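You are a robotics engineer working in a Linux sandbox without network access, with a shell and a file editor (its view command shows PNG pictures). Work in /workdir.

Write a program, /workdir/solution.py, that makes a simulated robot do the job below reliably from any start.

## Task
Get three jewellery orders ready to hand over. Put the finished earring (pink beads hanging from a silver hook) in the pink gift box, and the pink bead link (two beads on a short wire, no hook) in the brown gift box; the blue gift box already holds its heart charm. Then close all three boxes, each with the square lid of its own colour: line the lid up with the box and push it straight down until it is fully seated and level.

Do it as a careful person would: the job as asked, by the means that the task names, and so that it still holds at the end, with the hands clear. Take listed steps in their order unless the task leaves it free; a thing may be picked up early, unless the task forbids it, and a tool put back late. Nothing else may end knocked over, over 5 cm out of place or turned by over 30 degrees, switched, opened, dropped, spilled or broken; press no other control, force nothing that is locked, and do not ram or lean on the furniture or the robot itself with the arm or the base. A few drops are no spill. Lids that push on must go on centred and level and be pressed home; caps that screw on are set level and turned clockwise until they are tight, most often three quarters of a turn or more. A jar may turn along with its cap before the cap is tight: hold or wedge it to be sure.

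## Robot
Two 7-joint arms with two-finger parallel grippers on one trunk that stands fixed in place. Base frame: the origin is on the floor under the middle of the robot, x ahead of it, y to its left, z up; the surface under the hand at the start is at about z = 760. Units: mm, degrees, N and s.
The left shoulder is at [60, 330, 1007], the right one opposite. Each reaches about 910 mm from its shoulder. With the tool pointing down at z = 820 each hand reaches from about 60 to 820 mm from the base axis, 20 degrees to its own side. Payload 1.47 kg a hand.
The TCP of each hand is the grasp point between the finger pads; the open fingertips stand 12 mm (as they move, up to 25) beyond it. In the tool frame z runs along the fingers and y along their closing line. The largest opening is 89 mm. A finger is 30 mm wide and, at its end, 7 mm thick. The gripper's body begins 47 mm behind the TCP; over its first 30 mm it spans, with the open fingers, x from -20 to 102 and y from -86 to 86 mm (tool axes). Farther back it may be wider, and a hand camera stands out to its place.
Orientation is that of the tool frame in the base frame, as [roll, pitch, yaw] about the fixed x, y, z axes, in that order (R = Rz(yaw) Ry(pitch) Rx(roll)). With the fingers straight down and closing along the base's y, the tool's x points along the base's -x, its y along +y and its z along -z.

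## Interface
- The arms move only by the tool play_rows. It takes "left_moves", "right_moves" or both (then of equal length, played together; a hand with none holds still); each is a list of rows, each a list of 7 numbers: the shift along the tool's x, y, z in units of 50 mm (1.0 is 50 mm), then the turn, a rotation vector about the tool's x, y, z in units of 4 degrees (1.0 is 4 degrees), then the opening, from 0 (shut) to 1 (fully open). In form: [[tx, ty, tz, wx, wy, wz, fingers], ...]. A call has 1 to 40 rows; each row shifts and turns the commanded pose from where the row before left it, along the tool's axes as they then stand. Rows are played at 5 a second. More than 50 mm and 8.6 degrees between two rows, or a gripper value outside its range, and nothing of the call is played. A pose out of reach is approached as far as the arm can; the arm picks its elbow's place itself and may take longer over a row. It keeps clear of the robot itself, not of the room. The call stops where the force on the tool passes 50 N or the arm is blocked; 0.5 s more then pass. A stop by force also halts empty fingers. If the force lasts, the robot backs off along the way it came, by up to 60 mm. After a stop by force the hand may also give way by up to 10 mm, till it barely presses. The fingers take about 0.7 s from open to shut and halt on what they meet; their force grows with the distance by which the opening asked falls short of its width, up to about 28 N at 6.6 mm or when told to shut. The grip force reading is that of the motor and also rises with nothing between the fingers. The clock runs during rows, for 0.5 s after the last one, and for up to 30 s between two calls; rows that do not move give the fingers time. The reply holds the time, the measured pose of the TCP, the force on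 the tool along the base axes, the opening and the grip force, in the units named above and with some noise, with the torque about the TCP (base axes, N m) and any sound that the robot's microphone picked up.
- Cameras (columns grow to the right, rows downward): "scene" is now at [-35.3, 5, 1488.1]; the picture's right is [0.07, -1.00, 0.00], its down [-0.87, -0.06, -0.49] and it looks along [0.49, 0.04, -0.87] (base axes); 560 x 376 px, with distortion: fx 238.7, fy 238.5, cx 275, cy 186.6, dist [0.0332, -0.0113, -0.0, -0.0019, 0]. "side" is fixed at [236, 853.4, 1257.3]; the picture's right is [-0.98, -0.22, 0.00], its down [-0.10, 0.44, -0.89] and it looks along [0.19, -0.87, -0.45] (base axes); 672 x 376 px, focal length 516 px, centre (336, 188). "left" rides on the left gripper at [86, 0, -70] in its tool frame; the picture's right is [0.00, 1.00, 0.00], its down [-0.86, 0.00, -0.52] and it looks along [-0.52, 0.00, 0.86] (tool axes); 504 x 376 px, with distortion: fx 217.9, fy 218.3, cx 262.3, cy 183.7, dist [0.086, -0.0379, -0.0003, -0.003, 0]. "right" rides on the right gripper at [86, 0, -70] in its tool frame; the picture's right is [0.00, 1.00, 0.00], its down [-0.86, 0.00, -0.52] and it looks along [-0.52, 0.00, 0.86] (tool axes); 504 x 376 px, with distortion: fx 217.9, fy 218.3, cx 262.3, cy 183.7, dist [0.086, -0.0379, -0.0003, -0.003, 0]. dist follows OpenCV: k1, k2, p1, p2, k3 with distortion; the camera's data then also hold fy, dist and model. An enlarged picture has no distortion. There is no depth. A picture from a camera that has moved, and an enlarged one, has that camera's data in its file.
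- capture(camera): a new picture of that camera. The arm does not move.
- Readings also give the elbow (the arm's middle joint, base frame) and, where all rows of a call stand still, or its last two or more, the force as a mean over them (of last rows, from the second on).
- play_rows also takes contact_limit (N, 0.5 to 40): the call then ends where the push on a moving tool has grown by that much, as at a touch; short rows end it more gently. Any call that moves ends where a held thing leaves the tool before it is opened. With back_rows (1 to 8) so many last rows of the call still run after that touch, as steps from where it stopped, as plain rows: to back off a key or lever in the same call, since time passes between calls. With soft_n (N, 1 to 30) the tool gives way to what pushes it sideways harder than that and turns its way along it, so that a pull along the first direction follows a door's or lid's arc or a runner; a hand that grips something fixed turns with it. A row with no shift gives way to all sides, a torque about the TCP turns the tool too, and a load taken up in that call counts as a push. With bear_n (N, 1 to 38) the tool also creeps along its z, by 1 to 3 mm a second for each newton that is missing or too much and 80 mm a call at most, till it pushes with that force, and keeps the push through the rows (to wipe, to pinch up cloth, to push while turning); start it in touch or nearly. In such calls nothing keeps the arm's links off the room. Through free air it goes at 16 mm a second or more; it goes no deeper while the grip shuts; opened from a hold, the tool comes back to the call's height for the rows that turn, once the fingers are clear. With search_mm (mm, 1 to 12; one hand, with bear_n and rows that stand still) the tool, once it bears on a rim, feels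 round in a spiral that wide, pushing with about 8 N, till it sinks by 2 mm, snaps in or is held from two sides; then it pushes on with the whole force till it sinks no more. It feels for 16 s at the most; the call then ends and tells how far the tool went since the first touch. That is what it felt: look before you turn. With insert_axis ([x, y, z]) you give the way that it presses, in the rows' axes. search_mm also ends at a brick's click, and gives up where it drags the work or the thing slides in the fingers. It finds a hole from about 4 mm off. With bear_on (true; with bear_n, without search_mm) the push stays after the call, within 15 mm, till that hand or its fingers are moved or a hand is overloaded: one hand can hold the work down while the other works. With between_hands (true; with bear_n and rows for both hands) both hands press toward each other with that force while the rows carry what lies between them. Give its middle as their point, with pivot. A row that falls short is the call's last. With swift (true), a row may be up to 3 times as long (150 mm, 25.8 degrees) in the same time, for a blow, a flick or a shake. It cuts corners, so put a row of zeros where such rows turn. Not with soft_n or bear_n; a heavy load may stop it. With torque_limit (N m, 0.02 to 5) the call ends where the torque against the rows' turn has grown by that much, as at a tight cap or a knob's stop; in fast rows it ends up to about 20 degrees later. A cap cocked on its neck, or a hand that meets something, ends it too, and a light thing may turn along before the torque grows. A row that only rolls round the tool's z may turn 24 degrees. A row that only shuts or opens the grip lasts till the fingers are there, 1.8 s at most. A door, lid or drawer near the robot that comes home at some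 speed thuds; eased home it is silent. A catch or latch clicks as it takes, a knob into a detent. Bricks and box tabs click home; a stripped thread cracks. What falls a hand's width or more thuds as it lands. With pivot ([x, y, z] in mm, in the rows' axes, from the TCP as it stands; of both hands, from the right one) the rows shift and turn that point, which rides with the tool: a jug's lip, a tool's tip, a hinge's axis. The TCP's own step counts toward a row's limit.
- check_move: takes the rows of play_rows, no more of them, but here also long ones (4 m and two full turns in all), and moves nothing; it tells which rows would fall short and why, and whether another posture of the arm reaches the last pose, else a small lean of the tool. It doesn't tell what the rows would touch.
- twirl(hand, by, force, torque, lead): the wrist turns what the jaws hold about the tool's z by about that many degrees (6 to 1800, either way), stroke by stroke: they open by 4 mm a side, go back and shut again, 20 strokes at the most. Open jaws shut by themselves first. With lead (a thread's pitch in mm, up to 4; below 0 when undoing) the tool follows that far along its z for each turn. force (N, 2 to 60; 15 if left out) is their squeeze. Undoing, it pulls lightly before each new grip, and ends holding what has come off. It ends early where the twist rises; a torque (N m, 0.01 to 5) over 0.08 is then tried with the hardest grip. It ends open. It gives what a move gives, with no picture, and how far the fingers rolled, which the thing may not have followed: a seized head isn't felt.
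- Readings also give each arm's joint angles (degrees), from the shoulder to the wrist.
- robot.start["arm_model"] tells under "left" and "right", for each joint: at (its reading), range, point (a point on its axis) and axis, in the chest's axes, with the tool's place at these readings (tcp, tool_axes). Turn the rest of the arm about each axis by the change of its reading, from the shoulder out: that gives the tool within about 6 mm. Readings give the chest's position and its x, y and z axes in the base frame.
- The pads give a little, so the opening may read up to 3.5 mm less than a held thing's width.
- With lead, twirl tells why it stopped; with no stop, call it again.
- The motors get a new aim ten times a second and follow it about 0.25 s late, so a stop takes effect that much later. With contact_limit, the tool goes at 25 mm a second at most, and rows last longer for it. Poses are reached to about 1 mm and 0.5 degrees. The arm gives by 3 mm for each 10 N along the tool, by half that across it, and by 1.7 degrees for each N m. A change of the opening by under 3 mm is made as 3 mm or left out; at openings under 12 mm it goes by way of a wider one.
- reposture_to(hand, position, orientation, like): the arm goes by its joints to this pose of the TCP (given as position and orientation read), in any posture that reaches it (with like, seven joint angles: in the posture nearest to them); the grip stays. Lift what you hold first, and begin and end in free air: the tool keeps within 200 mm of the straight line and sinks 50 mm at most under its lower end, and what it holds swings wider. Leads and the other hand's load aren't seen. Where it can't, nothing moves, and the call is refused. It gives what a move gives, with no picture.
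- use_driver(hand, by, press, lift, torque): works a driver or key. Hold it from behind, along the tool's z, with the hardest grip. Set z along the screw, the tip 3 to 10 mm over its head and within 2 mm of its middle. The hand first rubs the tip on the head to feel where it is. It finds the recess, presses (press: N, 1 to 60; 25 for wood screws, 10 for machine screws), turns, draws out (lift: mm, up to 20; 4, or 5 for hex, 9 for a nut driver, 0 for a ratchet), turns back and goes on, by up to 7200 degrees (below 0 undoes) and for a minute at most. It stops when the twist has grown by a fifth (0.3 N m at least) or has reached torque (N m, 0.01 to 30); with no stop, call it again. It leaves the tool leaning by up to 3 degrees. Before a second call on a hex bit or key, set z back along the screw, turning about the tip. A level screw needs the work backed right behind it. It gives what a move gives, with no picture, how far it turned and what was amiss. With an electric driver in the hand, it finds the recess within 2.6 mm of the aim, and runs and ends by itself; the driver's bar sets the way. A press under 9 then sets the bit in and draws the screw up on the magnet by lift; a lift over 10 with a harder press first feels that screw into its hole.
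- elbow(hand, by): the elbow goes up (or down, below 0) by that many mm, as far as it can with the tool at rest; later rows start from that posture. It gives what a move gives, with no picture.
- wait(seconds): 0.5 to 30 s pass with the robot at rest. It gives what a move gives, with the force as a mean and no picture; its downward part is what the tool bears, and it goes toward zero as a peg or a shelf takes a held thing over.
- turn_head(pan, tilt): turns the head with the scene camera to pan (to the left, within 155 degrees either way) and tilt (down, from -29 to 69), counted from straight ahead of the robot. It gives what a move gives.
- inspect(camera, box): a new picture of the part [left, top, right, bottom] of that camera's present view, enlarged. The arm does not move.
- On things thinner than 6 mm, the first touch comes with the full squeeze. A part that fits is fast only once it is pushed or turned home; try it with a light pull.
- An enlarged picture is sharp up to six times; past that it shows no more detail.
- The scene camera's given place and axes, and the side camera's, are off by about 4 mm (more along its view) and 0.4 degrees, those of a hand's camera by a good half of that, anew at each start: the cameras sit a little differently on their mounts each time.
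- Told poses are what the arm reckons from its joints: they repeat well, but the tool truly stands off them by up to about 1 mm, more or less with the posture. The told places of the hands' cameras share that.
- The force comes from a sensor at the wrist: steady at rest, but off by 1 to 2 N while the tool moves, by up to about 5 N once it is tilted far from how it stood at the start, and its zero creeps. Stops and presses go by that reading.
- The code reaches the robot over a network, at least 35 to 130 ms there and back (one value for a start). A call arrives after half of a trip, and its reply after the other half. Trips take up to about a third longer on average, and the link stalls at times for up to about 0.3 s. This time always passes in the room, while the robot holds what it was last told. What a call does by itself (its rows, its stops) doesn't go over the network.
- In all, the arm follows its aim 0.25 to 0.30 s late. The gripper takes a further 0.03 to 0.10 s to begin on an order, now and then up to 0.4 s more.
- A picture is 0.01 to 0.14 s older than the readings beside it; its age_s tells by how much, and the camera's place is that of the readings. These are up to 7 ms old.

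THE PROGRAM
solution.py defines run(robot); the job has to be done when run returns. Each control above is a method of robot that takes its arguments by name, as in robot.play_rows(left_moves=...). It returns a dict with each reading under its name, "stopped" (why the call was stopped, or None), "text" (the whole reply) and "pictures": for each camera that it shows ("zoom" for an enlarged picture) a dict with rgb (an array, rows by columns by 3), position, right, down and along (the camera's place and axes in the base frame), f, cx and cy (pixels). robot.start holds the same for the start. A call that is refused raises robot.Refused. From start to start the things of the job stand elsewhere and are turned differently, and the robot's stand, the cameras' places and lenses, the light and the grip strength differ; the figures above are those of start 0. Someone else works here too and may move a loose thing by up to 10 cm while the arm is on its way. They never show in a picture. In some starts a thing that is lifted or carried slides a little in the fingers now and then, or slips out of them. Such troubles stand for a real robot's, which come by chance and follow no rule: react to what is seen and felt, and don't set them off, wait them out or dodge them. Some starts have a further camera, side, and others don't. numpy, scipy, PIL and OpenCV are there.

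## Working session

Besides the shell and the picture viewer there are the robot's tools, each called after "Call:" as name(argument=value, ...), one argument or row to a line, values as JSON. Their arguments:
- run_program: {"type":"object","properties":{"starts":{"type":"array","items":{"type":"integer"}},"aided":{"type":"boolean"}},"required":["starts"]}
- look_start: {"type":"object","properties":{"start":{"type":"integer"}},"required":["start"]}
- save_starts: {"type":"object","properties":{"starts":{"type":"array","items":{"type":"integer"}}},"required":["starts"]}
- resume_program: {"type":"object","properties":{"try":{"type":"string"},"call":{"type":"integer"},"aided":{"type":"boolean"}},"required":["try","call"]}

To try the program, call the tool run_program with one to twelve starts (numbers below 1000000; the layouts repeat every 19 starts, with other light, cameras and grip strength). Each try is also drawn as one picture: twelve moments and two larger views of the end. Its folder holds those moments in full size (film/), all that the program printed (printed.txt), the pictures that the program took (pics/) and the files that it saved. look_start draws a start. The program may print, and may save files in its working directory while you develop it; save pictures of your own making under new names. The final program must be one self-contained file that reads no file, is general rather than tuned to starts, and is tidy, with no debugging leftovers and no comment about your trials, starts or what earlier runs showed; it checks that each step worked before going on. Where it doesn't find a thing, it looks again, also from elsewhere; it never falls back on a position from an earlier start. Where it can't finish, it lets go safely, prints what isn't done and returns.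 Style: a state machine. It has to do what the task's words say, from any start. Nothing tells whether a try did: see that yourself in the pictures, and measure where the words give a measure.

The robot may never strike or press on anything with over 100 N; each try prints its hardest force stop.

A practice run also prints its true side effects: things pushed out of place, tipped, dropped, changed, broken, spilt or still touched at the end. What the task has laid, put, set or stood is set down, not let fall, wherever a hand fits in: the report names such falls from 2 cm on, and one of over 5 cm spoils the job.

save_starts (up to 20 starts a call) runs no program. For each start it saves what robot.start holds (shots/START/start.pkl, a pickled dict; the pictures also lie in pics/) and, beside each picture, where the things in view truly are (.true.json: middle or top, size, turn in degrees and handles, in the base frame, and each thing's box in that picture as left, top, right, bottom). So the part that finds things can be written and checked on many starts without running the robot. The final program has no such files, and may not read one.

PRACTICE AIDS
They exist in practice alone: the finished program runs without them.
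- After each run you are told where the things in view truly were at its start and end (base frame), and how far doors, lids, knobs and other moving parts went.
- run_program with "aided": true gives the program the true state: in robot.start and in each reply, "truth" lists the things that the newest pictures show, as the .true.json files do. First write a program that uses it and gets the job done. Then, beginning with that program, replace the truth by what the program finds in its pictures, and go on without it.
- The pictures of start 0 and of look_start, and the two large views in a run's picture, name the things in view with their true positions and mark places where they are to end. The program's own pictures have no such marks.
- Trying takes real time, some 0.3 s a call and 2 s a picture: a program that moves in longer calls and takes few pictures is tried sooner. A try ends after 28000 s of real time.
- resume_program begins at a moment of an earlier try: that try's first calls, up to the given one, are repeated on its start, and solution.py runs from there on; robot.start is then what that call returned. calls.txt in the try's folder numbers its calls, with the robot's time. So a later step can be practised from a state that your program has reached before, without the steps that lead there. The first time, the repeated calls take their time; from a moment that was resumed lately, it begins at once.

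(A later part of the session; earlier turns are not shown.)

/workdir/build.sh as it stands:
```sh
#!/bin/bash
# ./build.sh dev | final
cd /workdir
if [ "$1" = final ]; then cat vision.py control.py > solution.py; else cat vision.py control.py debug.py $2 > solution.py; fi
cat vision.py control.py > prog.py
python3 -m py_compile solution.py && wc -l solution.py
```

Call:
run_program(
  starts=[100,105,107,109,110,111],
)

```text
start 100: the program ran to its end; ended at 1591 s after 1146 calls; force stops 0; side effects: none; picture: runs/031_start100/film.png
truly, at the start (base frame, mm): bead link middle [527.0, 206.0, 763.0], turned 67.0 degrees; gift box middle [342.0, 95.0, 773.0], turned -124.0 degrees; gift box middle [458.0, -1.0, 773.0], turned 100.0 degrees; gift box lid middle [485.0, -352.0, 766.0], turned 143.0 degrees; gift box lid middle [337.0, -167.0, 766.0], turned 28.0 degrees; gift box lid middle [377.0, 266.0, 766.0], turned -5.0 degrees; gift box middle [480.0, 110.0, 773.0], turned -90.0 degrees; heart charm middle [489.0, 110.0, 762.0], turned -90.0 degrees; round-nose pliers handle middle [582.0, -55.0, 766.0], turned to -0.0 degrees (shut 0.0, open 15.0); round-nose pliers middle [607.0, -52.0, 766.0], turned -90.0 degrees; sorting dish middle [630.0, 380.0, 772.0], turned -90.0 degrees; sorting dish middle [650.0, -200.0, 772.0], turned -90.0 degrees; flat-nose pliers handle middle [784.0, 25.0, 764.0], turned to -0.0 degrees (shut 0.0, open 24.0)
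truly, at the end (base frame, mm): bead link middle [527.0, 206.0, 763.0], turned 67.0 degrees; gift box middle [342.0, 95.0, 773.0], turned -124.0 degrees; bead earring middle [720.0, -471.0, 761.0], turned 111.0 degrees; gift box middle [458.0, -1.0, 773.0], turned 100.0 degrees; gift box lid middle [485.0, -352.0, 766.0], turned 143.0 degrees; gift box lid middle [337.0, -167.0, 766.0], turned 28.0 degrees; gift box lid middle [377.0, 266.0, 766.0], turned -5.0 degrees; gift box middle [480.0, 110.0, 773.0], turned -90.0 degrees; bead drop middle [733.0, -458.0, 763.0], turned to -26.6 degrees (shut -125.0, open 125.0); cleaner time key middle [836.0, -444.0, 802.0], slid to -0.0 (shut 0.0, open 2.0); sponge middle [630.0, -480.0, 776.0]; cleaner start key middle [836.0, -516.0, 802.0], slid to -0.0 (shut 0.0, open 2.0); brass bangle middle [670.0, -370.0, 762.0], turned -90.0 degrees; water jug middle [680.0, -625.0, 832.0], turned -70.0 degrees; steel bangle middle [700.0, -285.0, 762.0], turned -90.0 degrees; ultrasonic cleaner middle [915.0, -480.0, 814.0], turned -90.0 degrees
truly, parts that move: round-nose pliers handle turns from 0 (shut) to 15 (open) degrees: -0 at the start, -0 to -0 on the way, -0 at the end; flat-nose pliers handle turns from 0 (shut) to 24 (open) degrees: -0 at the start, -0 to -0 on the way, -0 at the end; kitchen scale tare button slides from 0 (shut) to 2 (open) mm: -0 at the start, -0 to -0 on the way, -0 at the end; cleaner time key slides from 0 (shut) to 2 (open) mm: -0 at the start, -0 to -0 on the way, -0 at the end; cleaner lid turns from 0 (shut) to 100 (open) degrees: -0 at the start, -0 to -0 on the way, -0 at the end; bead drop turns from -125 (shut) to 125 (open) degrees: -60.6 at the start, -60.6 to 31.3 on the way, -26.6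 at the end; cleaner start key slides from 0 (shut) to 2 (open) mm: -0 at the start, -0 to -0 on the way, -0 at the end

start 105: the program ran to its end; ended at 1429 s after 1090 calls; force stops 1, the hardest at 50 N; side effects: none; picture: runs/031_start105/film.png
truly, at the start (base frame, mm): gift box middle [484.0, -112.0, 773.0], turned -79.0 degrees; gift box middle [376.0, 160.0, 773.0], turned -160.0 degrees; gift box lid middle [521.0, -258.0, 766.0], turned 85.0 degrees; gift box lid middle [446.0, 44.0, 766.0], turned -120.0 degrees; gift box lid middle [362.0, 341.0, 766.0], turned 118.0 degrees; gift box middle [480.0, 160.0, 773.0], turned -90.0 degrees; heart charm middle [489.0, 160.0, 762.0], turned -90.0 degrees; round-nose pliers handle middle [582.0, -5.0, 766.0], turned to -0.0 degrees (shut 0.0, open 15.0); sorting dish middle [650.0, -150.0, 772.0], turned -90.0 degrees
truly, at the end (base frame, mm): gift box middle [484.0, -112.0, 773.0], turned -79.0 degrees; bead earring middle [544.0, -364.0, 761.0], turned 143.0 degrees; gift box middle [376.0, 160.0, 773.0], turned -160.0 degrees; gift box lid middle [521.0, -258.0, 766.0], turned 85.0 degrees; gift box lid middle [446.0, 44.0, 766.0], turned -120.0 degrees; gift box lid middle [362.0, 341.0, 766.0], turned 118.0 degrees; gift box middle [480.0, 160.0, 773.0], turned -90.0 degrees; bead drop middle [550.0, -348.0, 763.0], turned to -43.1 degrees (shut -125.0, open 125.0); sponge middle [630.0, -430.0, 776.0]; brass bangle middle [670.0, -320.0, 762.0], turned -90.0 degrees; steel bangle middle [700.0, -235.0, 762.0], turned -90.0 degrees; sorting dish middle [650.0, -150.0, 772.0], turned -90.0 degrees; water jug middle [680.0, -575.0, 832.0], turned -70.0 degrees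; cleaner time key middle [836.0, -394.0, 802.0], slid to -0.0 (shut 0.0, open 2.0); cleaner start key middle [836.0, -466.0, 802.0], slid to -0.0 (shut 0.0, open 2.0); round-nose pliers handle middle [582.0, -5.0, 766.0], turned to -0.0 degrees (shut 0.0, open 15.0)
truly, parts that move: round-nose pliers handle turns from 0 (shut) to 15 (open) degrees: -0 at the start, -0 to -0 on the way, -0 at the end; kitchen scale tare button slides from 0 (shut) to 2 (open) mm: -0 at the start, -0 to -0 on the way, -0 at the end; bead drop turns from -125 (shut) to 125 (open) degrees: -60.6 at the start, -120.2 to 82.7 on the way, -43.1 at the end; cleaner time key slides from 0 (shut) to 2 (open) mm: -0 at the start, -0 to -0 on the way, -0 at the end; cleaner start key slides from 0 (shut) to 2 (open) mm: -0 at the start, -0 to -0 on the way, -0 at the end; cleaner lid turns from 0 (shut) to 100 (open) degrees: -0 at the start, -0 to -0 on the way, -0 at the end

start 107: the program ran to its end; ended at 1424 s after 1088 calls; force stops 0; side effects: none; picture: runs/031_start107/film.png
truly, at the start (base frame, mm): gift box middle [452.0, 15.0, 773.0], turned 161.0 degrees; bead earring middle [545.0, -126.0, 761.0], turned 44.0 degrees; gift box middle [623.0, 34.0, 773.0], turned 118.0 degrees; gift box lid middle [684.0, -315.0, 766.0], turned -121.0 degrees; gift box lid middle [487.0, -287.0, 766.0], turned -166.0 degrees; gift box lid middle [542.0, 495.0, 766.0], turned -19.0 degrees; gift box middle [580.0, 160.0, 773.0], turned -90.0 degrees; heart charm middle [589.0, 160.0, 762.0], turned -90.0 degrees; bead drop middle [558.0, -136.0, 763.0], turned to -60.6 degrees (shut -125.0, open 125.0); round-nose pliers handle middle [682.0, -5.0,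 766.0], turned to -0.0 degrees (shut 0.0, open 15.0); round-nose pliers middle [707.0, -2.0, 766.0], turned -90.0 degrees; sorting dish middle [730.0, 430.0, 772.0], turned -90.0 degrees; sorting dish middle [750.0, -150.0, 772.0], turned -90.0 degrees
truly, at the end (base frame, mm): gift box middle [452.0, 15.0, 773.0], turned 161.0 degrees; bead earring middle [564.0, -131.0, 761.0], turned -132.0 degrees; gift box middle [623.0, 34.0, 773.0], turned 118.0 degrees; gift box lid middle [684.0, -315.0, 766.0], turned -121.0 degrees; gift box lid middle [487.0, -287.0, 766.0], turned -166.0 degrees; gift box lid middle [542.0, 495.0, 766.0], turned -19.0 degrees; gift box middle [580.0, 160.0, 773.0], turned -90.0 degrees; bead drop middle [547.0, -125.0, 763.0], turned to -32.6 degrees (shut -125.0, open 125.0); round-nose pliers handle middle [682.0, -5.0, 766.0], turned to -0.0 degrees (shut 0.0, open 15.0); round-nose pliers middle [707.0, -2.0, 766.0], turned -90.0 degrees; sorting dish middle [750.0, -150.0, 772.0], turned -90.0 degrees; steel bangle middle [800.0, -235.0, 762.0], turned -90.0 degrees; heart charm middle [589.0, 160.0, 762.0], turned -90.0 degrees; brass bangle middle [770.0, -320.0, 762.0], turned -90.0 degrees; sponge middle [730.0, -430.0, 776.0]; heart charm middle [900.0, -72.0, 770.0], turned 20.0 degrees
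truly, parts that move: bead drop turns from -125 (shut) to 125 (open) degrees: -60.6 at the start, -78.6 to 32.8 on the way, -32.6 at the end; round-nose pliers handle turns from 0 (shut) to 15 (open) degrees: -0 at the start, -0 to -0 on the way, -0 at the end; flat-nose pliers handle turns from 0 (shut) to 24 (open) degrees: -0 at the start, -0 to -0 on the way, -0 at the end; hook eye turns from 0 (shut) to 70 (open) degrees: -0 at the start, -0 to -0 on the way, -0 at the end

start 109: the program ran to its end; ended at 1436 s after 1083 calls; force stops 0; side effects: none; picture: runs/031_start109/film.png
truly, at the start (base frame, mm): gift box middle [418.0, -70.0, 773.0], turned 109.0 degrees; gift box middle [376.0, 97.0, 773.0], turned 22.0 degrees; gift box lid middle [552.0, -292.0, 766.0], turned 107.0 degrees; gift box lid middle [530.0, -147.0, 766.0], turned -163.0 degrees; gift box lid middle [434.0, 456.0, 766.0], turned -85.0 degrees; gift box middle [480.0, 110.0, 773.0], turned -90.0 degrees; heart charm middle [489.0, 110.0, 762.0], turned -90.0 degrees; bead drop middle [369.0, -336.0, 763.0], turned to -60.6 degrees (shut -125.0, open 125.0); round-nose pliers handle middle [582.0, -55.0, 766.0], turned to -0.0 degrees (shut 0.0, open 15.0); sorting dish middle [650.0, -200.0, 772.0], turned -90.0 degrees; round-nose pliers middle [607.0, -52.0, 766.0], turned -90.0 degrees; sorting dish middle [630.0, 380.0, 772.0], turned -90.0 degrees; steel bangle middle [700.0, -285.0, 762.0], turned -90.0 degrees; brass bangle middle [670.0, -370.0, 762.0], turned -90.0 degrees
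truly, at the end (base frame, mm): gift box middle [418.0, -70.0, 773.0], turned 109.0 degrees; bead earring middle [366.0, -347.0, 761.0], turned 117.0 degrees; gift box middle [376.0, 97.0, 773.0], turned 22.0 degrees; gift box lid middle [552.0, -292.0, 766.0], turned 107.0 degrees; gift box lid middle [530.0, -147.0, 766.0], turned -163.0 degrees; gift box lid middle [434.0, 456.0, 766.0], turned -85.0 degrees; gift box middle [480.0, 110.0, 773.0], turned -90.0 degrees; bead drop middle [378.0, -332.0, 763.0], turned to -22.8 degrees (shut -125.0, open 125.0); sponge middle [630.0, -480.0, 776.0]; brass bangle middle [670.0, -370.0, 762.0], turned -90.0 degrees; sorting dish middle [650.0, -200.0, 772.0], turned -90.0 degrees; steel bangle middle [700.0, -285.0, 762.0], turned -90.0 degrees; round-nose pliers handle middle [582.0, -55.0, 766.0], turned to -0.0 degrees (shut 0.0, open 15.0); round-nose pliers middle [607.0, -52.0, 766.0], turned -90.0 degrees; kitchen scale tare button middle [574.0, 615.0, 779.0], slid to -0.0 (shut 0.0, open 2.0); water jug middle [680.0, -625.0, 832.0], turned -70.0 degrees
truly, parts that move: bead drop turns from -125 (shut) to 125 (open) degrees: -60.6 at the start, -95.5 to 19.9 on the way, -22.8 at the end; round-nose pliers handle turns from 0 (shut) to 15 (open) degrees: -0 at the start, -0 to -0 on the way, -0 at the end; kitchen scale tare button slides from 0 (shut) to 2 (open) mm: -0 at the start, -0 to -0 on the way, -0 at the end

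start 110: the program ran to its end; ended at 487 s after 358 calls; force stops 1, the hardest at 50 N; side effects: earring drop is still touched; earring does not stay where it was left; picture: runs/031_start110/film.png
truly, at the start (base frame, mm): bead link middle [744.0, 346.0, 763.0], turned -97.0 degrees; gift box middle [409.0, 47.0, 773.0], turned 35.0 degrees; gift box middle [583.0, -32.0, 773.0], turned 160.0 degrees; gift box lid middle [585.0, -344.0, 766.0], turned -160.0 degrees; gift box lid middle [413.0, -100.0, 766.0], turned -172.0 degrees; gift box lid middle [475.0, 233.0, 766.0], turned -133.0 degrees; gift box middle [530.0, 110.0, 773.0], turned -90.0 degrees; round-nose pliers handle middle [632.0, -55.0, 766.0], turned to -0.0 degrees (shut 0.0, open 15.0); round-nose pliers middle [657.0, -52.0, 766.0], turned -90.0 degrees; sorting dish middle [700.0, -200.0, 772.0], turned -90.0 degrees; kitchen scale tare button middle [624.0, 615.0, 779.0], slid to -0.0 (shut 0.0, open 2.0); heart charm middle [539.0, 110.0, 762.0], turned -90.0 degrees; steel bangle middle [750.0, -285.0, 762.0], turned -90.0 degrees; brass bangle middle [720.0, -370.0, 762.0], turned -90.0 degrees
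truly, at the end (base frame, mm): bead link middle [744.0, 346.0, 763.0], turned -97.0 degrees; gift box middle [409.0, 47.0, 773.0], turned 35.0 degrees; bead earring middle [685.0, -198.0, 840.0], turned 23.0 degrees; gift box middle [574.0, -24.0, 773.0], turned 156.0 degrees; gift box lid middle [585.0, -344.0, 766.0], turned -160.0 degrees; gift box lid middle [413.0, -100.0, 766.0], turned -172.0 degrees; gift box lid middle [475.0, 233.0, 766.0], turned -133.0 degrees; gift box middle [530.0, 110.0, 773.0], turned -90.0 degrees; bead drop middle [693.0, -204.0, 852.0], turned to 21.7 degrees (shut -125.0, open 125.0); sorting dish middle [700.0, -200.0, 772.0], turned -90.0 degrees; steel bangle middle [750.0, -285.0, 762.0], turned -90.0 degrees; heart charm middle [850.0, -122.0, 770.0], turned 20.0 degrees; heart charm middle [853.0, -72.0, 770.0], turned 25.0 degrees; phone middle [872.0, -104.0, 764.0], turned -105.0 degrees; round-nose pliers middle [642.0, -34.0, 766.0], turned -93.0 degrees; heart charm middle [888.0, -119.0, 770.0], turned -140.0 degrees
truly, parts that move: round-nose pliers handle turns from 0 (shut) to 15 (open) degrees: -0 at the start, -0 to -0 on the way, -0 at the end; kitchen scale tare button slides from 0 (shut) to 2 (open) mm: -0 at the start, -0 to -0 on the way, -0 at the end; bead drop turns from -125 (shut) to 125 (open) degrees: -60.6 at the start, -124 to 64.9 on the way, 21.7 at the end

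start 111: the program ran to its end; ended at 1513 s after 1061 calls; force stops 1, the hardest at 50 N; side effects: none; picture: runs/031_start111/film.png
truly, at the start (base frame, mm): gift box middle [269.0, 164.0, 773.0], turned 174.0 degrees; gift box middle [253.0, 57.0, 773.0], turned 113.0 degrees; gift box lid middle [329.0, -269.0, 766.0], turned -12.0 degrees; gift box lid middle [343.0, -167.0, 766.0], turned 175.0 degrees; gift box lid middle [422.0, 306.0, 766.0], turned -180.0 degrees; gift box middle [380.0, 160.0, 773.0], turned -90.0 degrees; heart charm middle [389.0, 160.0, 762.0], turned -90.0 degrees; sorting dish middle [550.0, -150.0, 772.0], turned -90.0 degrees; round-nose pliers handle middle [482.0, -5.0, 766.0], turned to -0.0 degrees (shut 0.0, open 15.0); round-nose pliers middle [507.0, -2.0, 766.0], turned -90.0 degrees; steel bangle middle [600.0, -235.0, 762.0], turned -90.0 degrees; sorting dish middle [530.0, 430.0, 772.0], turned -90.0 degrees; brass bangle middle [570.0, -320.0, 762.0], turned -90.0 degrees; heart charm middle [700.0, -72.0, 770.0], turned 20.0 degrees; heart charm middle [703.0, -22.0, 770.0], turned 25.0 degrees; phone middle [722.0, -54.0, 764.0], turned -105.0 degrees
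truly, at the end (base frame, mm): gift box middle [269.0, 164.0, 773.0], turned 174.0 degrees; bead earring middle [727.0, -162.0, 761.0], turned 12.0 degrees; gift box middle [253.0, 57.0, 773.0], turned 113.0 degrees; gift box lid middle [329.0, -269.0, 766.0], turned -12.0 degrees; gift box lid middle [343.0, -167.0, 766.0], turned 175.0 degrees; gift box lid middle [422.0, 306.0, 766.0], turned -180.0 degrees; gift box middle [380.0, 160.0, 773.0], turned -90.0 degrees; bead drop middle [736.0, -178.0, 763.0], turned to -36.2 degrees (shut -125.0, open 125.0); heart charm middle [734.0, -91.0, 770.0], turned -65.0 degrees; phone side button middle [752.0, -83.0, 764.0], slid to -0.0 (shut 0.0, open 1.0); heart charm middle [737.0, -65.0, 770.0], turned -140.0 degrees; heart charm middle [699.0, -68.0, 770.0], turned 20.0 degrees; phone middle [721.0, -49.0, 764.0], turned -105.0 degrees; steel bangle middle [600.0, -235.0, 762.0], turned -90.0 degrees; heart charm middle [702.0, -17.0, 770.0], turned 25.0 degrees; earring stand middle [900.0, -140.0, 835.0], turned -90.0 degrees
truly, parts that move: round-nose pliers handle turns from 0 (shut) to 15 (open) degrees: -0 at the start, -0 to -0 on the way, -0 at the end; kitchen scale tare button slides from 0 (shut) to 2 (open) mm: -0 at the start, -0 to -0 on the way, -0 at the end; bead drop turns from -125 (shut) to 125 (open) degrees: -60.6 at the start, -124.9 to 23.3 on the way, -36.2 at the end; phone side button slides from 0 (shut) to 1 (open) mm: -0 at the start, -0 to -0 on the way, -0 at the end
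```

```bash
cd /workdir; cat runs/031_start*/log.txt | grep RES | awk '{k=$2; n[k]++; s[k]+=$6; if($7<4.5)m[k]++; if($4>1.0)j[k]++; if($4>2.0)jj[k]++; g[k]+=$8; if($10<4.5) l[k]++} END{for(k in n) print k, "n",n[k], "stops",s[k], "miss",m[k]+0, "jump>1",j[k]+0, "jump>2",jj[k]+0, "grip",g[k]/n[k], "lost", l[k]+0}'; for d in runs/031_start*; do echo $d; grep RES $d/log.txt | awk '$6==1 || $4>1.5 || $7<4.5 || $10<4.5'; done; grep RES runs/031_start107/log.txt | head -9; grep -h END runs/031_start*/log.txt | awk '{n[$2]++; if($3<4.5) l[$2]++} END{for(k in n) print k,n[k],l[k]+0}'; tail -30 runs/031_start110/log.txt | cut -c1-220
```

```text
A n 133 stops 1 miss 3 jump>1 7 jump>2 2 grip 26.597 lost 3
E n 132 stops 2 miss 1 jump>1 4 jump>2 0 grip 19.1614 lost 1
G n 130 stops 0 miss 0 jump>1 4 jump>2 1 grip 19.3262 lost 1
runs/031_start100
runs/031_start105
RES E 760.3 1.0 760.9 1 2.8 0.1 0 2.8
runs/031_start107
runs/031_start109
runs/031_start110
RES A 761.7 2.9 765.0 1 0.0 22.5 0 0.0
RES A 761.6 3.1 764.9 0 0.0 20.1 0 0.0
RES G 759.8 2.6 762.6 0 5.4 17.1 1 4.1
RES A 760.2 0.0 760.9 0 0.7 22.7 0 0.7
runs/031_start111
RES E 761.1 0.6 762.0 1 5.6 27.3 0 5.6
RES A 760.0 0.0 760.3 0 5.9 25.9 0 5.9
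RES E 760.1 0.1 760.5 0 5.7 26.4 0 5.7
RES G 759.8 0.4 760.5 0 5.7 26.6 0 5.7
RES A 760.1 0.1 760.5 0 5.7 25.7 0 5.7
RES E 760.0 0.4 760.7 0 5.7 26.7 0 5.7
RES G 760.1 1.5 760.8 0 5.7 26.5 0 5.7
RES A 760.0 0.0 760.3 0 5.7 26.1 0 5.7
RES E 759.9 0.4 760.4 0 5.7 26.0 0 5.7
RES G 760.1 0.1 760.4 0 5.7 26.3 0 5.7
A 130 0
E 131 0
G 129 0
    462.8 play r n=2 {'contact_limit': 3.0} pos=[683.1, -128.5, 790.6] rpy=[0.1, 0.1, -22.9] F=[-0.3, 0.3, 0.1] T=[-0.05, -0.05, 0.0] op=18.4/0.1 j=-132,-60,131,74,45,66,-161 
    465.3 play r n=10 {'contact_limit': 2.5} pos=[682.4, -128.4, 785.1] rpy=[0.1, 0.1, -22.7] F=[-0.6, 0.0, 0.5] T=[-0.01, -0.04, 0.0] op=18.0/0.0 j=-132,-60,131,74,45,66,-161 stopped in row 10 (right hand): the force on
    466.5 play r n=2  pos=[682.8, -128.5, 785.8] rpy=[0.1, 0.1, -22.7] F=[0.2, -0.5, 2.2] T=[0.0, -0.04, 0.0] op=8.8/0.7 j=-132,-60,131,74,45,66,-161 
    467.8 play r n=2  pos=[683.3, -127.8, 787.5] rpy=[0.0, 0.1, -22.6] F=[-0.2, 0.5, 4.6] T=[0.02, -0.04, -0.01] op=5.4/17.1 j=-132,-60,131,74,45,66,-161 
    468.8 play r n=5  pos=[681.8, -128.4, 800.3] rpy=[0.2, 0.0, -22.7] F=[-0.6, 0.3, 0.0] T=[-0.04, -0.09, -0.01] op=4.1/0.1 j=-131,-59,130,74,45,67,-161 stopped in row 4 (right hand): the held thing left the tool; the c
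RES G 759.8 2.6 762.6 0 5.4 17.1 1 4.1
    470.2 play r n=2  pos=[681.7, -128.7, 800.4] rpy=[0.2, 0.0, -22.7] F=[-0.3, -0.1, 0.0] T=[0.01, -0.05, 0.0] op=15.0/0.0 j=-131,-59,130,74,45,67,-161 
    471.0 play r n=1  pos=[681.3, -128.9, 829.3] rpy=[0.2, 0.1, -22.7] F=[-0.4, 0.1, -0.3] T=[-0.03, -0.04, 0.0] op=15.0/0.0 j=-131,-56,129,74,43,70,-160 
    472.0 play r n=2  pos=[682.7, -128.1, 826.5] rpy=[0.1, 0.1, -32.9] F=[-0.2, -0.1, 0.0] T=[0.01, -0.03, 0.0] op=88.7/0.0 j=-130,-58,128,73,45,70,-151 
    pic 26 ['look', 'look_around', 'sight_jewel']
    jewels [([674.8, -127.0], 142, 0.76, 219)]
    grasp [-7.9 -1.4  0. ] turn 10 opening 18.0
    474.1 play r n=2  pos=[682.6, -128.2, 826.2] rpy=[0.1, 0.1, -32.8] F=[-0.2, 0.0, -0.1] T=[-0.01, -0.03, 0.0] op=17.7/0.1 j=-130,-58,128,73,45,70,-151 
    474.9 play r n=1  pos=[681.4, -131.4, 798.3] rpy=[-0.2, -0.2, -28.4] F=[-0.1, 0.0, 0.5] T=[0.01, -0.03, 0.0] op=17.7/0.1 j=-131,-59,130,75,46,67,-157 
    475.9 play r n=2 {'contact_limit': 3.0} pos=[680.6, -133.2, 788.7] rpy=[0.3, 0.0, -28.4] F=[0.1, -0.1, 0.0] T=[0.0, 0.01, 0.0] op=17.7/0.1 j=-131,-60,130,75,46,66,-157 
    477.8 play r n=8 {'contact_limit': 2.5} pos=[680.3, -132.4, 785.5] rpy=[-0.2, -0.2, -28.4] F=[-0.3, 0.0, 0.0] T=[-0.01, -0.03, 0.0] op=17.7/0.0 j=-131,-60,130,75,47,66,-157 stopped in row 6 (right hand): the force on
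    479.2 play r n=2  pos=[680.3, -132.4, 785.5] rpy=[-0.2, -0.2, -28.4] F=[-0.3, 0.0, -0.1] T=[-0.01, -0.05, 0.0] op=0.7/22.7 j=-131,-60,130,75,47,66,-157 
    480.8 play r n=5  pos=[680.2, -132.9, 810.4] rpy=[-0.2, -0.2, -28.4] F=[-0.2, -0.2, 0.0] T=[0.01, -0.03, -0.01] op=0.7/23.3 j=-130,-58,129,75,46,68,-156 
RES A 760.2 0.0 760.9 0 0.7 22.7 0 0.7
    482.0 play r n=2  pos=[680.4, -132.8, 810.8] rpy=[-0.2, -0.2, -28.4] F=[-0.2, 0.1, 0.1] T=[-0.02, -0.04, 0.0] op=15.0/0.1 j=-130,-58,129,75,46,68,-156 
    483.0 play r n=1  pos=[680.0, -132.7, 841.0] rpy=[-0.2, -0.1, -28.4] F=[-0.1, 0.2, 0.1] T=[-0.04, -0.02, 0.0] op=15.0/0.0 j=-130,-56,127,74,44,71,-156 
    484.0 play r n=2  pos=[680.5, -132.0, 824.0] rpy=[0.3, 0.0, -38.3] F=[0.0, -0.1, 0.0] T=[0.01, 0.0, 0.0] op=88.7/0.0 j=-130,-58,126,74,46,71,-146 
    pic 27 ['look', 'look_around', 'sight_jewel']
    jewels []
    485.3 play r n=2  pos=[680.3, -133.0, 860.9] rpy=[-0.4, 0.1, -38.8] F=[-0.2, 0.0, 0.1] T=[-0.01, -0.02, -0.01] op=88.7/0.0 j=-129,-55,124,73,45,74,-146 
    pic 28 ['look', 'look_around', 'sight_jewel']
    jewels []
    487.1 play r n=2  pos=[730.8, -173.7, 858.6] rpy=[0.3, 0.0, -38.2] F=[0.1, -0.5, 0.1] T=[0.05, 0.0, 0.0] op=88.7/0.1 j=-143,-63,127,54,46,80,-146 
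    pic 29 ['look', 'look_around', 'sight_jewel']
    jewels []
```

```bash
cd /workdir; ./build.sh final; sed -n 1,290p vision.py
```

```text
1332 solution.py
"""Pack two pieces of jewellery into their gift boxes and close three boxes.

The head camera surveys the bench, the hand cameras measure each thing just
before it is touched, and a state machine checks every step before the next.
Units are mm, degrees, N and s; places are in the robot's base frame.
"""
from contextlib import suppress
from dataclasses import dataclass
from enum import Enum, auto
from functools import cached_property, partial
from itertools import product

import cv2
import numpy as np
from scipy import ndimage
from scipy.spatial.transform import Rotation

# ------------------------------------------------------------------ the things
TABLE = 760.0
BOX_HALF, BOX_HEIGHT, BOX_WALL = 35.0, 26.0, 1.5
LID_HALF, LID_HEIGHT = 37.25, 12.0
RIM = TABLE + BOX_HEIGHT
LID_LYING = TABLE + LID_HEIGHT          # top of a lid that lies on the bench
LID_SEATED = RIM + 1.5                  # top of a lid that is pressed home
BEAD_RADIUS = 3.0
# Hue of the card as (log red/green, log blue/green), relative to the grey bench.
HUES = {"pink": np.array([0.15, 0.075]),
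        "brown": np.array([0.15, -0.265]),
        "blue": np.array([-0.195, 0.03])}
LINING = np.array([0.016, -0.068])      # hue of the inside of a box
UP = np.array([0.0, 0.0, 1.0])
SIDES = [np.array(n, float) for n in ((1, 0, 0), (0, 1, 0), (-1, 0, 0), (0, -1, 0))]


def unit(v):
    return v / np.linalg.norm(v, axis=-1, keepdims=True)


def heading(yaw):
    return np.array([np.cos(np.radians(yaw)), np.sin(np.radians(yaw)), 0.0])


def wrap(angle, period=360.0):
    return (angle + period / 2) % period - period / 2


def at_height(point, z):
    return np.array([point[0], point[1], z], float)


def apart(a, b):
    return float(np.hypot(a[0] - b[0], a[1] - b[1]))


@dataclass
class Pose:
    """A frame. For a box or a lid it sits in the middle of the top."""
    p: np.ndarray
    r: Rotation

    @staticmethod
    def level(point, yaw):
        return Pose(np.array(point, float), Rotation.from_euler("z", yaw, degrees=True))

    def __mul__(self, other):
        return Pose(self.apply(other.p), self.r * other.r)

    def apply(self, points):
        return self.r.apply(points) + self.p

    def inverse(self):
        return Pose(-self.r.inv().apply(self.p), self.r.inv())

    def moved(self, shift):
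        return Pose(self.p + shift, self.r)

    @property
    def yaw(self):
        x = self.r.apply([1.0, 0, 0])
        return float(np.degrees(np.arctan2(x[1], x[0])))

    @property
    def tilt(self):
        return float(np.degrees(np.arccos(min(1.0, abs(self.r.apply(UP)[2])))))


def block(half_x, half_y, z_low, z_high):
    return np.array(list(product((-half_x, half_x), (-half_y, half_y), (z_low, z_high))), float)


def patch(half_x, y_from, y_to):
    """Points that cover a rectangle, about one for each square millimetre."""
    return np.array(list(product(np.arange(0.5 - half_x, half_x),
                                 np.arange(y_from + 0.5, y_to), [0.0])))


def outside(square, half, points):
    """How far points lie outside a square; below zero within it."""
    return np.abs(square.inverse().apply(points)[..., :2]).max(-1) - half


BOX_SOLID = block(BOX_HALF + 1, BOX_HALF + 1, -BOX_HEIGHT, 0.5)
LID_SOLID = block(LID_HALF + 0.5, LID_HALF + 0.5, -LID_HEIGHT, 0.5)


# -------------------------------------------------------------------- pictures
def log_hue(rgb):
    logs = np.log(rgb + 4.0)
    return np.stack([logs[..., 0] - logs[..., 1], logs[..., 2] - logs[..., 1]], -1)


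def log_light(rgb):
    return np.log(rgb.mean(-1) + 4.0)


def likeness(hue, colour):
    """From 0 to 1: how much a hue looks like the card of this colour."""
    size = np.linalg.norm(HUES[colour])
    axis = HUES[colour] / size
    along = hue @ axis / size
    across = np.abs(hue @ np.array([-axis[1], axis[0]])) / size
    return (np.clip(along, 0, 1) * np.clip(2.0 - across / 0.35, 0, 1)
            * np.clip(3.5 - along, 0, 1)).astype(np.float32)


def told_camera(picture):
    axes = np.column_stack([picture["right"], picture["down"], picture["along"]])
    return Pose(np.array(picture["position"], float), Rotation.from_matrix(axes))


class View:
    """A picture without distortion, together with its camera."""

    def __init__(self, picture, camera=None, known_grey=None):
        camera = camera or told_camera(picture)
        self.rgb = picture["rgb"].astype(np.float32)
        self.origin, self.axes = camera.p, camera.r.as_matrix().T
        self.f = picture["f"]
        self.centre = np.array([picture["cx"], picture["cy"]]) - 0.5
        self.clear = self.rgb.max(-1) > 0
        self.known_grey = known_grey

    @staticmethod
    def stitched(pictures):
        """One wide view out of several enlargements from the same camera pose."""
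        f = pictures[0]["f"]
        boxes = [(np.array([[0, 0], p["rgb"].shape[1::-1]]) - [p["cx"], p["cy"]]) * f / p["f"]
                 for p in pictures]
        low, high = np.min(boxes, (0, 1)), np.max(boxes, (0, 1))
        size = tuple(int(n) for n in high - low)
        total = np.zeros(size[::-1] + (4,), np.float32)
        for p, box in zip(pictures, boxes):
            scale = f / p["f"]
            to_wide = np.column_stack([scale * np.eye(2), box[0] - low + (scale - 1) / 2])
            inside = np.pad(np.ones(np.subtract(p["rgb"].shape[:2], 4), np.uint8), 2)
            weight = cv2.distanceTransform(inside, cv2.DIST_L1, 3)[..., None]
            total += cv2.warpAffine(np.dstack([p["rgb"] * weight, weight]), to_wide, size)
        rgb = total[..., :3] / np.maximum(total[..., 3:], 1e-6)
        return View({**pictures[0], "rgb": rgb, "cx": -low[0], "cy": -low[1]})

    def depth(self, points):
        return (points - self.origin) @ self.axes[2]

    def project(self, points):
        local = (points - self.origin) @ self.axes.T
        return self.f * local[..., :2] / np.maximum(local[..., 2:], 1e-3) + self.centre

    def sample(self, pixels):
        return cv2.remap(self.rgb, pixels.astype(np.float32), None, cv2.INTER_LINEAR,
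                         borderMode=cv2.BORDER_REPLICATE)

    def shows(self, pixels):
        col, row = np.moveaxis(np.round(np.clip(pixels, -1, 1e5)).astype(int), -1, 0)
        rows, cols = self.clear.shape
        inside = (col >= 0) & (col < cols) & (row >= 0) & (row < rows)
        return inside & self.clear[np.clip(row, 0, rows - 1), np.clip(col, 0, cols - 1)]

    def without(self, *solids):
        """The same view, blind where these convex solids stand in the way."""
        view = object.__new__(View)
        mask = self.clear.astype(np.uint8)
        for corners in solids:
            outline = np.clip(self.project(corners), -1e4, 1e4).astype(np.int32)
            cv2.fillConvexPoly(mask, cv2.convexHull(outline), 0)
        view.__dict__.update(self.__dict__, clear=mask > 0)
        return view

    @cached_property
    def grey(self):
        """The hue of the bare bench: the commonest one among the light pixels."""
        smooth = cv2.blur(self.rgb, (5, 5))[::4, ::4][self.clear[::4, ::4]]
        hues = log_hue(smooth[smooth.mean(-1) > 0.6 * np.median(smooth)])
        grey, radii = self.known_grey, (0.04, 0.04)
        if grey is None:
            grey, radii = np.median(hues, 0), (0.1, 0.05, 0.05)
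        for radius in radii:
            near = hues[np.linalg.norm(hues - grey, axis=1) < radius]
            grey = np.median(near, 0) if len(near) > 0.1 * len(hues) else grey
        return grey


class Plan:
    """A view redrawn as seen from above, true to scale at one height."""

    def __init__(self, view, low, high, z, step):
        self.low, self.z, self.step = np.array(low[:2], float), z, step
        x, y = np.meshgrid(np.arange(low[0], high[0], step),
                           np.arange(low[1], high[1], step), indexing="ij")
        points = np.dstack([x, y, np.full_like(x, z)])
        pixels = view.project(points)
        pixels_per_cell = step * view.f / max(view.depth(points.mean((0, 1))), 50.0)
        source = cv2.GaussianBlur(view.rgb, (0, 0), max(0.3, 0.35 * pixels_per_cell))
        self.rgb = cv2.remap(source, pixels.astype(np.float32), None, cv2.INTER_LINEAR,
                             borderMode=cv2.BORDER_REPLICATE)
        self.seen = view.shows(pixels)
        self.hue = log_hue(self.rgb) - view.grey.astype(np.float32)
        self.light = log_light(self.rgb)

    @staticmethod
    def around(view, point, radius, z, step):
        return Plan(view, point - radius, point + radius, z, step)

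    def points(self, cells):
        xy = self.low + np.asarray(cells) * self.step
        return np.concatenate([xy, np.full(xy.shape[:-1] + (1,), self.z)], -1)

    def squares(self, layer, bands, turn, least, most):
        """Best places for a square pattern: bands of (from, to, weight) round its middle."""
        reach = int(1.42 * bands[-1][1] / self.step) + 1
        x, y = np.mgrid[-reach:reach + 1, -reach:reach + 1] * self.step
        layer = np.where(self.seen, layer, 0).astype(np.float32)
        yaws, scores = np.arange(0, 90, turn), []
        for yaw in yaws:
            c, s, _ = heading(yaw)
            out = np.maximum(np.abs(c * x + s * y), np.abs(c * y - s * x))
            masks = [np.clip((np.minimum(out - a, b - out)) / self.step + 0.5, 0, 1)
                     for a, b, _ in bands]
            kernel = sum(band[2] * m / m.sum() for band, m in zip(bands, masks))
            scores.append(cv2.filter2D(layer, -1, kernel.astype(np.float32),
                                       borderType=cv2.BORDER_CONSTANT))
        best, which = np.max(scores, 0), np.argmax(scores, 0)
        peaks = np.argwhere((best == ndimage.maximum_filter(best, int(30 / self.step)))
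                            & (best > least))
        peaks = sorted(map(tuple, peaks), key=lambda cell: -best[cell])[:most]
        return [Pose.level(self.points(cell), yaws[which[cell]]) for cell in peaks]


# ---------------------------------------------------------------- edge fitting
FLAT = (1, 1, 0, 0, 0, 1)       # which of x, y, z and the three turns a fit may change
LEVEL = (1, 1, 1, 0, 0, 1)
FREE = (1, 1, 1, 1, 1, 1)
SHIFT = (1, 1, 1, 0, 0, 0)
PROFILE_STEP = 0.5              # pixels between the samples across an edge


@dataclass
class Fit:
    pose: Pose
    share: float = 0.0          # of the visible outline, the part that matches
    length: float = 0.0         # the length that matches


def slope(profiles):
    return ndimage.gaussian_filter1d(profiles, 1.0 / PROFILE_STEP, axis=1, order=1,
                                     mode="nearest") / PROFILE_STEP


def fit_edges(view, pose, outline, respond, reaches, free):
    """Move a pose till the edges of its outline lie on the peaks of a response.

    outline(pose, view) lists (start, end, outward) in the thing's own frame;
    respond(profiles, pixels per mm) rates the samples across those edges.
    """
    fit, free = Fit(pose), np.array(free, bool)
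    for reach in reaches:
        body, runs, outs = [], [], []
        for start, end, outward in outline(pose, view):
            count = max(2, int(np.linalg.norm(end - start) / 1.5))
            body += list(np.linspace(start, end, count + 2)[1:-1])
            runs += [unit(end - start)] * count
            outs += [outward] * count
        body = np.array(body)
        points = pose.apply(body)
        pixels = view.project(points)
        run = unit(view.project(points + pose.r.apply(runs)) - pixels)
        out = view.project(points + pose.r.apply(outs)) - pixels
        normal = run[:, ::-1] * [1, -1]
        across = (out * normal).sum(1)
        normal *= np.where(across < 0, -1, 1)[:, None]
        scale = view.f / max(np.median(view.depth(points)), 20.0)
```

```bash
cd /workdir && sed -n '291,$p' vision.py
```

```text
        keep = view.shows(pixels - 2 * normal) & view.shows(pixels + 2 * normal)
        if keep.sum() < 8:
            return Fit(pose)
        body, pixels, normal, run = body[keep], pixels[keep], normal[keep], run[keep]
        span, margin = max(reach * scale, 1.5), 1.5 * scale + 3
        offsets = np.arange(-(span + margin), span + margin, PROFILE_STEP)
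        lines = pixels[:, None] + offsets[:, None] * normal[:, None]
        profiles = np.mean([view.sample(lines + k * max(0.5 * scale, 1) * run[:, None])
                            for k in (-1, -0.5, 0, 0.5, 1)], 0)
        response = respond(profiles, np.abs(across[keep]))
        peak = np.argmax(np.where(np.abs(offsets) <= span, response, -np.inf), 1)
        before, top, after = (response[np.arange(len(peak)), peak + k] for k in (-1, 0, 1))
        found = (top > 1) & (top >= before) & (top >= after)
        fine = 0.5 * (after - before) / np.maximum(2 * top - before - after, 1e-6)
        targets = pixels + (offsets[peak] + PROFILE_STEP * np.clip(fine, -1, 1))[:, None] * normal
        tolerance = max(0.2 * reach * scale, 0.5)
        for widen in (4, 2, 1, 1):
            points = pose.apply(body)
            pixels = view.project(points)
            misses = ((targets - pixels) * normal).sum(1)
            by_shift = np.stack([((view.project(points + 0.1 * e) - pixels) * normal).sum(1) * 10
                                 for e in np.eye(3)], 1)
            jacobian = np.hstack([by_shift, np.cross(points - pose.p, by_shift) / 40])[:, free]
            weighted = jacobian.T * found / (1 + (misses / (widen * tolerance)) ** 2) ** 2
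            change = np.zeros(6)
            change[free] = np.linalg.solve(
                weighted @ jacobian + 0.01 * scale ** 2 * np.eye(free.sum()), weighted @ misses)
            pose = Pose(pose.p + change[:3], Rotation.from_rotvec(change[3:] / 40) * pose.r)
        good = found & (np.abs(misses) < max(0.35 * scale, 0.9))
        fit = Fit(pose, good.mean(), 1.5 * good.sum())
    return fit


def any_edge(profiles, _):
    return np.linalg.norm(slope(profiles), axis=2) / (0.012 * profiles.mean((1, 2))[:, None] + 0.3)


def dark_edge(profiles, _):
    return slope(profiles.mean(2)) / 5.0


def colour_edge(view, colour):
    def respond(profiles, _):
        smooth = ndimage.uniform_filter1d(profiles, 3, axis=1)
        return -slope(likeness(log_hue(smooth) - view.grey, colour)) / 0.05
    return respond


def light_line(profiles, scales):
    """Response to a box's rim: two edges a wall apart, mostly with the lighter part between."""
    rise = slope(log_light(profiles))
    half = np.maximum(0.5 * BOX_WALL * scales, 1.0)[:, None] / PROFILE_STEP
    rows, cols = np.indices(rise.shape).astype(float)
    inner = ndimage.map_coordinates(rise, [rows, cols - half], order=1, mode="nearest")
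    outer = -ndimage.map_coordinates(rise, [rows, cols + half], order=1, mode="nearest")
    return sum(np.tanh(np.maximum(edge, -0.25 * edge) / 0.12) for edge in (inner, outer)) / 0.1


def faces_camera(pose, view, normal, half):
    return (pose.inverse().apply(view.origin) @ normal) > half


def rim_outline(pose, view):
    half = BOX_HALF - BOX_WALL / 2
    return [(half * n - (half - 1) * np.cross(UP, n), half * n + (half - 1) * np.cross(UP, n), n)
            for n in SIDES]


def lid_outline(pose, view, width):
    """The silhouette: the lower edge of each side in view, else its upper edge."""
    edges = []
    shown = [faces_camera(pose, view, n, LID_HALF) for n in SIDES]
    for i, n in enumerate(SIDES):
        along = SIDES[(i + 1) % 4]
        middle = LID_HALF * n - LID_HEIGHT * UP * shown[i]
        edges.append((middle - (LID_HALF - 1) * along, middle + (LID_HALF - 1) * along, n))
        if shown[i] != shown[(i + 1) % 4]:
            corner = LID_HALF * (n + along)
            edges.append((corner, corner - LID_HEIGHT * UP, along if shown[i] else n))
    return np.array(edges) * [1, width / (2 * LID_HALF), 1]


def fit_box(view, pose, free):
    rough = fit_edges(view, pose, rim_outline, light_line, (3.5, 2.1), FLAT)
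    return fit_edges(view, rough.pose, rim_outline, light_line, (2.5, 1.5, 0.8), free)


def fit_lid(view, pose, colour, free, width=2 * LID_HALF):
    """Fit a lid; between the fingers it is narrower than it is long."""
    rough = fit_edges(view, pose, partial(lid_outline, width=width), colour_edge(view, colour),
                      (6.0, 3.6, 2.0), free)
    if view.f / view.depth(rough.pose.p) < 1.5:
        return rough
    return refit_lid(view, rough.pose, free, width)


def refit_lid(view, pose, free, width):
    """The fine part of the fit, for a lid whose place is known to a millimetre."""
    return fit_edges(view, pose, partial(lid_outline, width=width), any_edge, (1.0, 0.7), free)


# -------------------------------------------------------------- boxes and lids
def colours_at(view, points):
    """How much these points look like each colour of card; None if they are not in view."""
    pixels = view.project(points)
    pixels = pixels[view.shows(pixels)]
    if len(pixels) < 20:
        return None
    hue = log_hue(view.sample(pixels[None])[0]) - view.grey
    return {colour: float(likeness(hue, colour).mean()) for colour in HUES}


def find_boxes(view, low, high, close, expected=()):
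    """The open boxes in a part of the bench, the clearest first, as (colour, pose).

    The colour is None where the view shows none of the outer walls. A close
    view also tells the height, and has to match better.
    """
    plan = Plan(view, low, high, RIM, 1.25)
    detail = np.clip(plan.light - cv2.GaussianBlur(plan.light, (0, 0), 2.5), -0.05, 0.05) / 0.05
    bands = ((29.5, 32.5, -0.7), (33.0, 35.5, 1.0), (36.0, 38.5, -0.3))
    free, least = (LEVEL, 0.8) if close else (FLAT, 0.6)
    ranked = []
    for guess in (*expected, *plan.squares(detail, bands, 3, 0.25, 8)):
        fit = fit_box(view, guess, free)
        box, eye = fit.pose, view.origin[2] - RIM
        if fit.share < least or fit.length < 110 or abs(box.p[2] - RIM) > 4:
            continue
        spots = [BOX_HALF * n + a * np.cross(UP, n) - d * UP for n in SIDES
                 if faces_camera(box, view, n, BOX_HALF + 0.2 * eye)
                 for a in np.linspace(-30, 30, 21) for d in (7, 11, 15, 19)]
        walls = colours_at(view, box.apply(spots)) if spots else None
        if walls is None:
            ranked.append((fit.share + 0.25, None, box))
        elif max(walls.values()) > 0.3:
            colour = max(walls, key=walls.get)
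            ranked.append((fit.share + 0.3 * walls[colour], colour, box))
    return [entry[1:] for entry in sorted(ranked, key=lambda entry: -entry[0])]


def find_lid(view, colour, low, high, close):
    """The pose of this colour's lid in a part of the bench, or None.

    A close view also tells height and tilt, and finds a lid that lies on a box.
    """
    bands = ((-9.0, 35.0, 1.0), (40.0, 48.0, -0.5))
    free, heights = (FREE, (LID_LYING, LID_SEATED + 3)) if close else (FLAT, (LID_LYING,))
    fits = []
    for z in heights:
        plan = Plan(view, low, high, z, 2.0)
        fits += [fit_lid(view, guess, colour, free)
                 for guess in plan.squares(likeness(plan.hue, colour), bands, 5, 0.5, 3)]
    fits = [fit for fit in fits if fit.share > 0.53 and fit.length > 150]
    return max(fits, key=lambda fit: fit.share).pose if fits else None


def is_seated(lid):
    return abs(lid.p[2] - LID_SEATED) < 1.8 and lid.tilt < 1.5


# ------------------------------------------------------------------- jewellery
@dataclass
class Jewel:
    """A pair of beads. Its x axis runs along the wire, toward the hook if there is one."""
    pose: Pose
    score: float
    wire: np.ndarray            # points of the bare wire that hangs on the beads

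    @property
    def kind(self):
        return "earring" if len(self.wire) > 25 else "link"


def disc(radius):
    size = 2 * int(round(radius)) + 1
    return cv2.getStructuringElement(cv2.MORPH_ELLIPSE, (size, size))


def attached_wire(view, beads):
    """Thin dark lines that run on from the beads, beyond their own loops."""
    plan = Plan.around(view, beads.p, 40, TABLE + 1.5, 0.5)
    light = cv2.GaussianBlur(plan.light, (0, 0), 0.7)
    dark = cv2.morphologyEx(light, cv2.MORPH_BLACKHAT, disc(4))
    thin = plan.seen & (dark > max(0.08, 3.5 * np.median(dark)))
    points = plan.points(np.moveaxis(np.indices(dark.shape), 0, -1))
    along, across, _ = np.moveaxis((points - beads.p) @ beads.r.as_matrix(), -1, 0)
    core = (np.abs(along) < 8) & (np.abs(across) < 2.5)
    labels, _ = ndimage.label(cv2.dilate(thin.astype(np.uint8), disc(3)) | core)
    return points[thin & (labels == labels[core][0]) & (np.hypot(along, across) > 12.5)]


def find_jewels(view, low, high, step, least):
    """Pairs of pink beads in a part of the bench, the likeliest first."""
    plan = Plan(view, low, high, TABLE + BEAD_RADIUS, step)
    hue = cv2.GaussianBlur(plan.hue, (0, 0), 0.8 / step)
    magenta = np.minimum(hue.sum(2), 3 * hue[..., 1] + 0.35)
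    spots = cv2.morphologyEx(magenta, cv2.MORPH_TOPHAT, disc(6 / step))
    pink = np.clip(np.minimum(spots, magenta + 0.1) / 0.25, 0, 1) * plan.seen
    pink *= (hue[..., 0] < 0.45) & (plan.light > np.median(plan.light[plan.seen]) - 1.1)
    tints = [np.abs(hue - bare).max(2) for bare in (0.0, LINING, np.median(hue[plan.seen], 0))]
    not_bare = np.clip(np.min(tints, 0) / 0.06 - 0.5, 0, 1)
    reach = int(16 / step)
    x, y = np.mgrid[-reach:reach + 1, -reach:reach + 1] * step

    def mean(layer, weights):
        return cv2.filter2D(layer.astype(np.float32), -1, weights / weights.sum())

    yaws, scores, run_on = np.arange(0, 180, 15), [], []
    for yaw in yaws:
        c, s, _ = heading(yaw)
        along, across = c * x + s * y, c * y - s * x
        before, one, other, after = (mean(pink, np.exp(-((along - at) ** 2 + across ** 2) / 4.5))
                                     for at in (-13, -3.7, 3.7, 13))
        out = np.hypot(np.maximum(np.abs(along) - 4, 0), across)
        around = mean(pink, np.exp(-(out - 7.5) ** 2 / 2))
        scores.append(np.sqrt(np.maximum(one * other, 0)) - around)
        run_on.append(np.maximum(before, after))        # as on the wall of the pink box
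    best = np.max(scores, 0) - 0.6 * mean(not_bare, np.exp(-(np.hypot(x, y) - 12) ** 2 / 8))
    peaks = np.argwhere((best == ndimage.maximum_filter(best, int(16 / step))) & (best > least))
    best -= 0.7 * np.take_along_axis(np.array(run_on), np.argmax(scores, 0)[None], 0)[0]
    peaks = [cell for cell in map(tuple, peaks) if best[cell] > least]
    jewels = []
    for cell in sorted(peaks, key=lambda cell: -best[cell])[:8]:
        turns = np.array([score[cell] for score in scores])
        yaw = np.degrees(np.angle(turns @ np.exp(2j * np.radians(yaws)))) / 2
        centre = plan.points(cell)
        wire = attached_wire(view, Pose.level(centre, yaw))
        if ((wire - centre) @ heading(yaw)).sum() < 0:
            yaw += 180
        jewels.append(Jewel(Pose.level(centre, yaw), float(best[cell]), wire))
    return jewels


class Clutter:
    """A map of what lies on the bench: 1 on solid things, a little on wires and edges."""

    def __init__(self, view, low, high, step):
        plan = self.plan = Plan(view, low, high, TABLE + 2, step)
        light = cv2.GaussianBlur(plan.light, (0, 0), 1.0)
        coloured = np.abs(cv2.GaussianBlur(plan.hue, (0, 0), 1.5)).max(2) > 0.12
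        dark = light < np.percentile(light[plan.seen], 70) - 0.8
        solid = cv2.morphologyEx((coloured | dark).astype(np.uint8), cv2.MORPH_OPEN, disc(3))
        lines = ((np.hypot(*np.gradient(light)) > 0.035) & plan.seen).astype(np.uint8)
        lumps = cv2.morphologyEx(cv2.morphologyEx(lines, cv2.MORPH_CLOSE, disc(1)),
                                 cv2.MORPH_OPEN, disc(4))
        self.layer = np.maximum(solid * plan.seen | lumps, 0.15 * lines)

    def at(self, points):
        cells = (points[..., :2] - self.plan.low) / self.plan.step
        return ndimage.map_coordinates(self.layer, np.moveaxis(cells, -1, 0), order=1)
```

```bash
cd /workdir && sed -i '/^TRIES = 4$/d' debug.py && ./build.sh dev
```

```text
1441 solution.py
```

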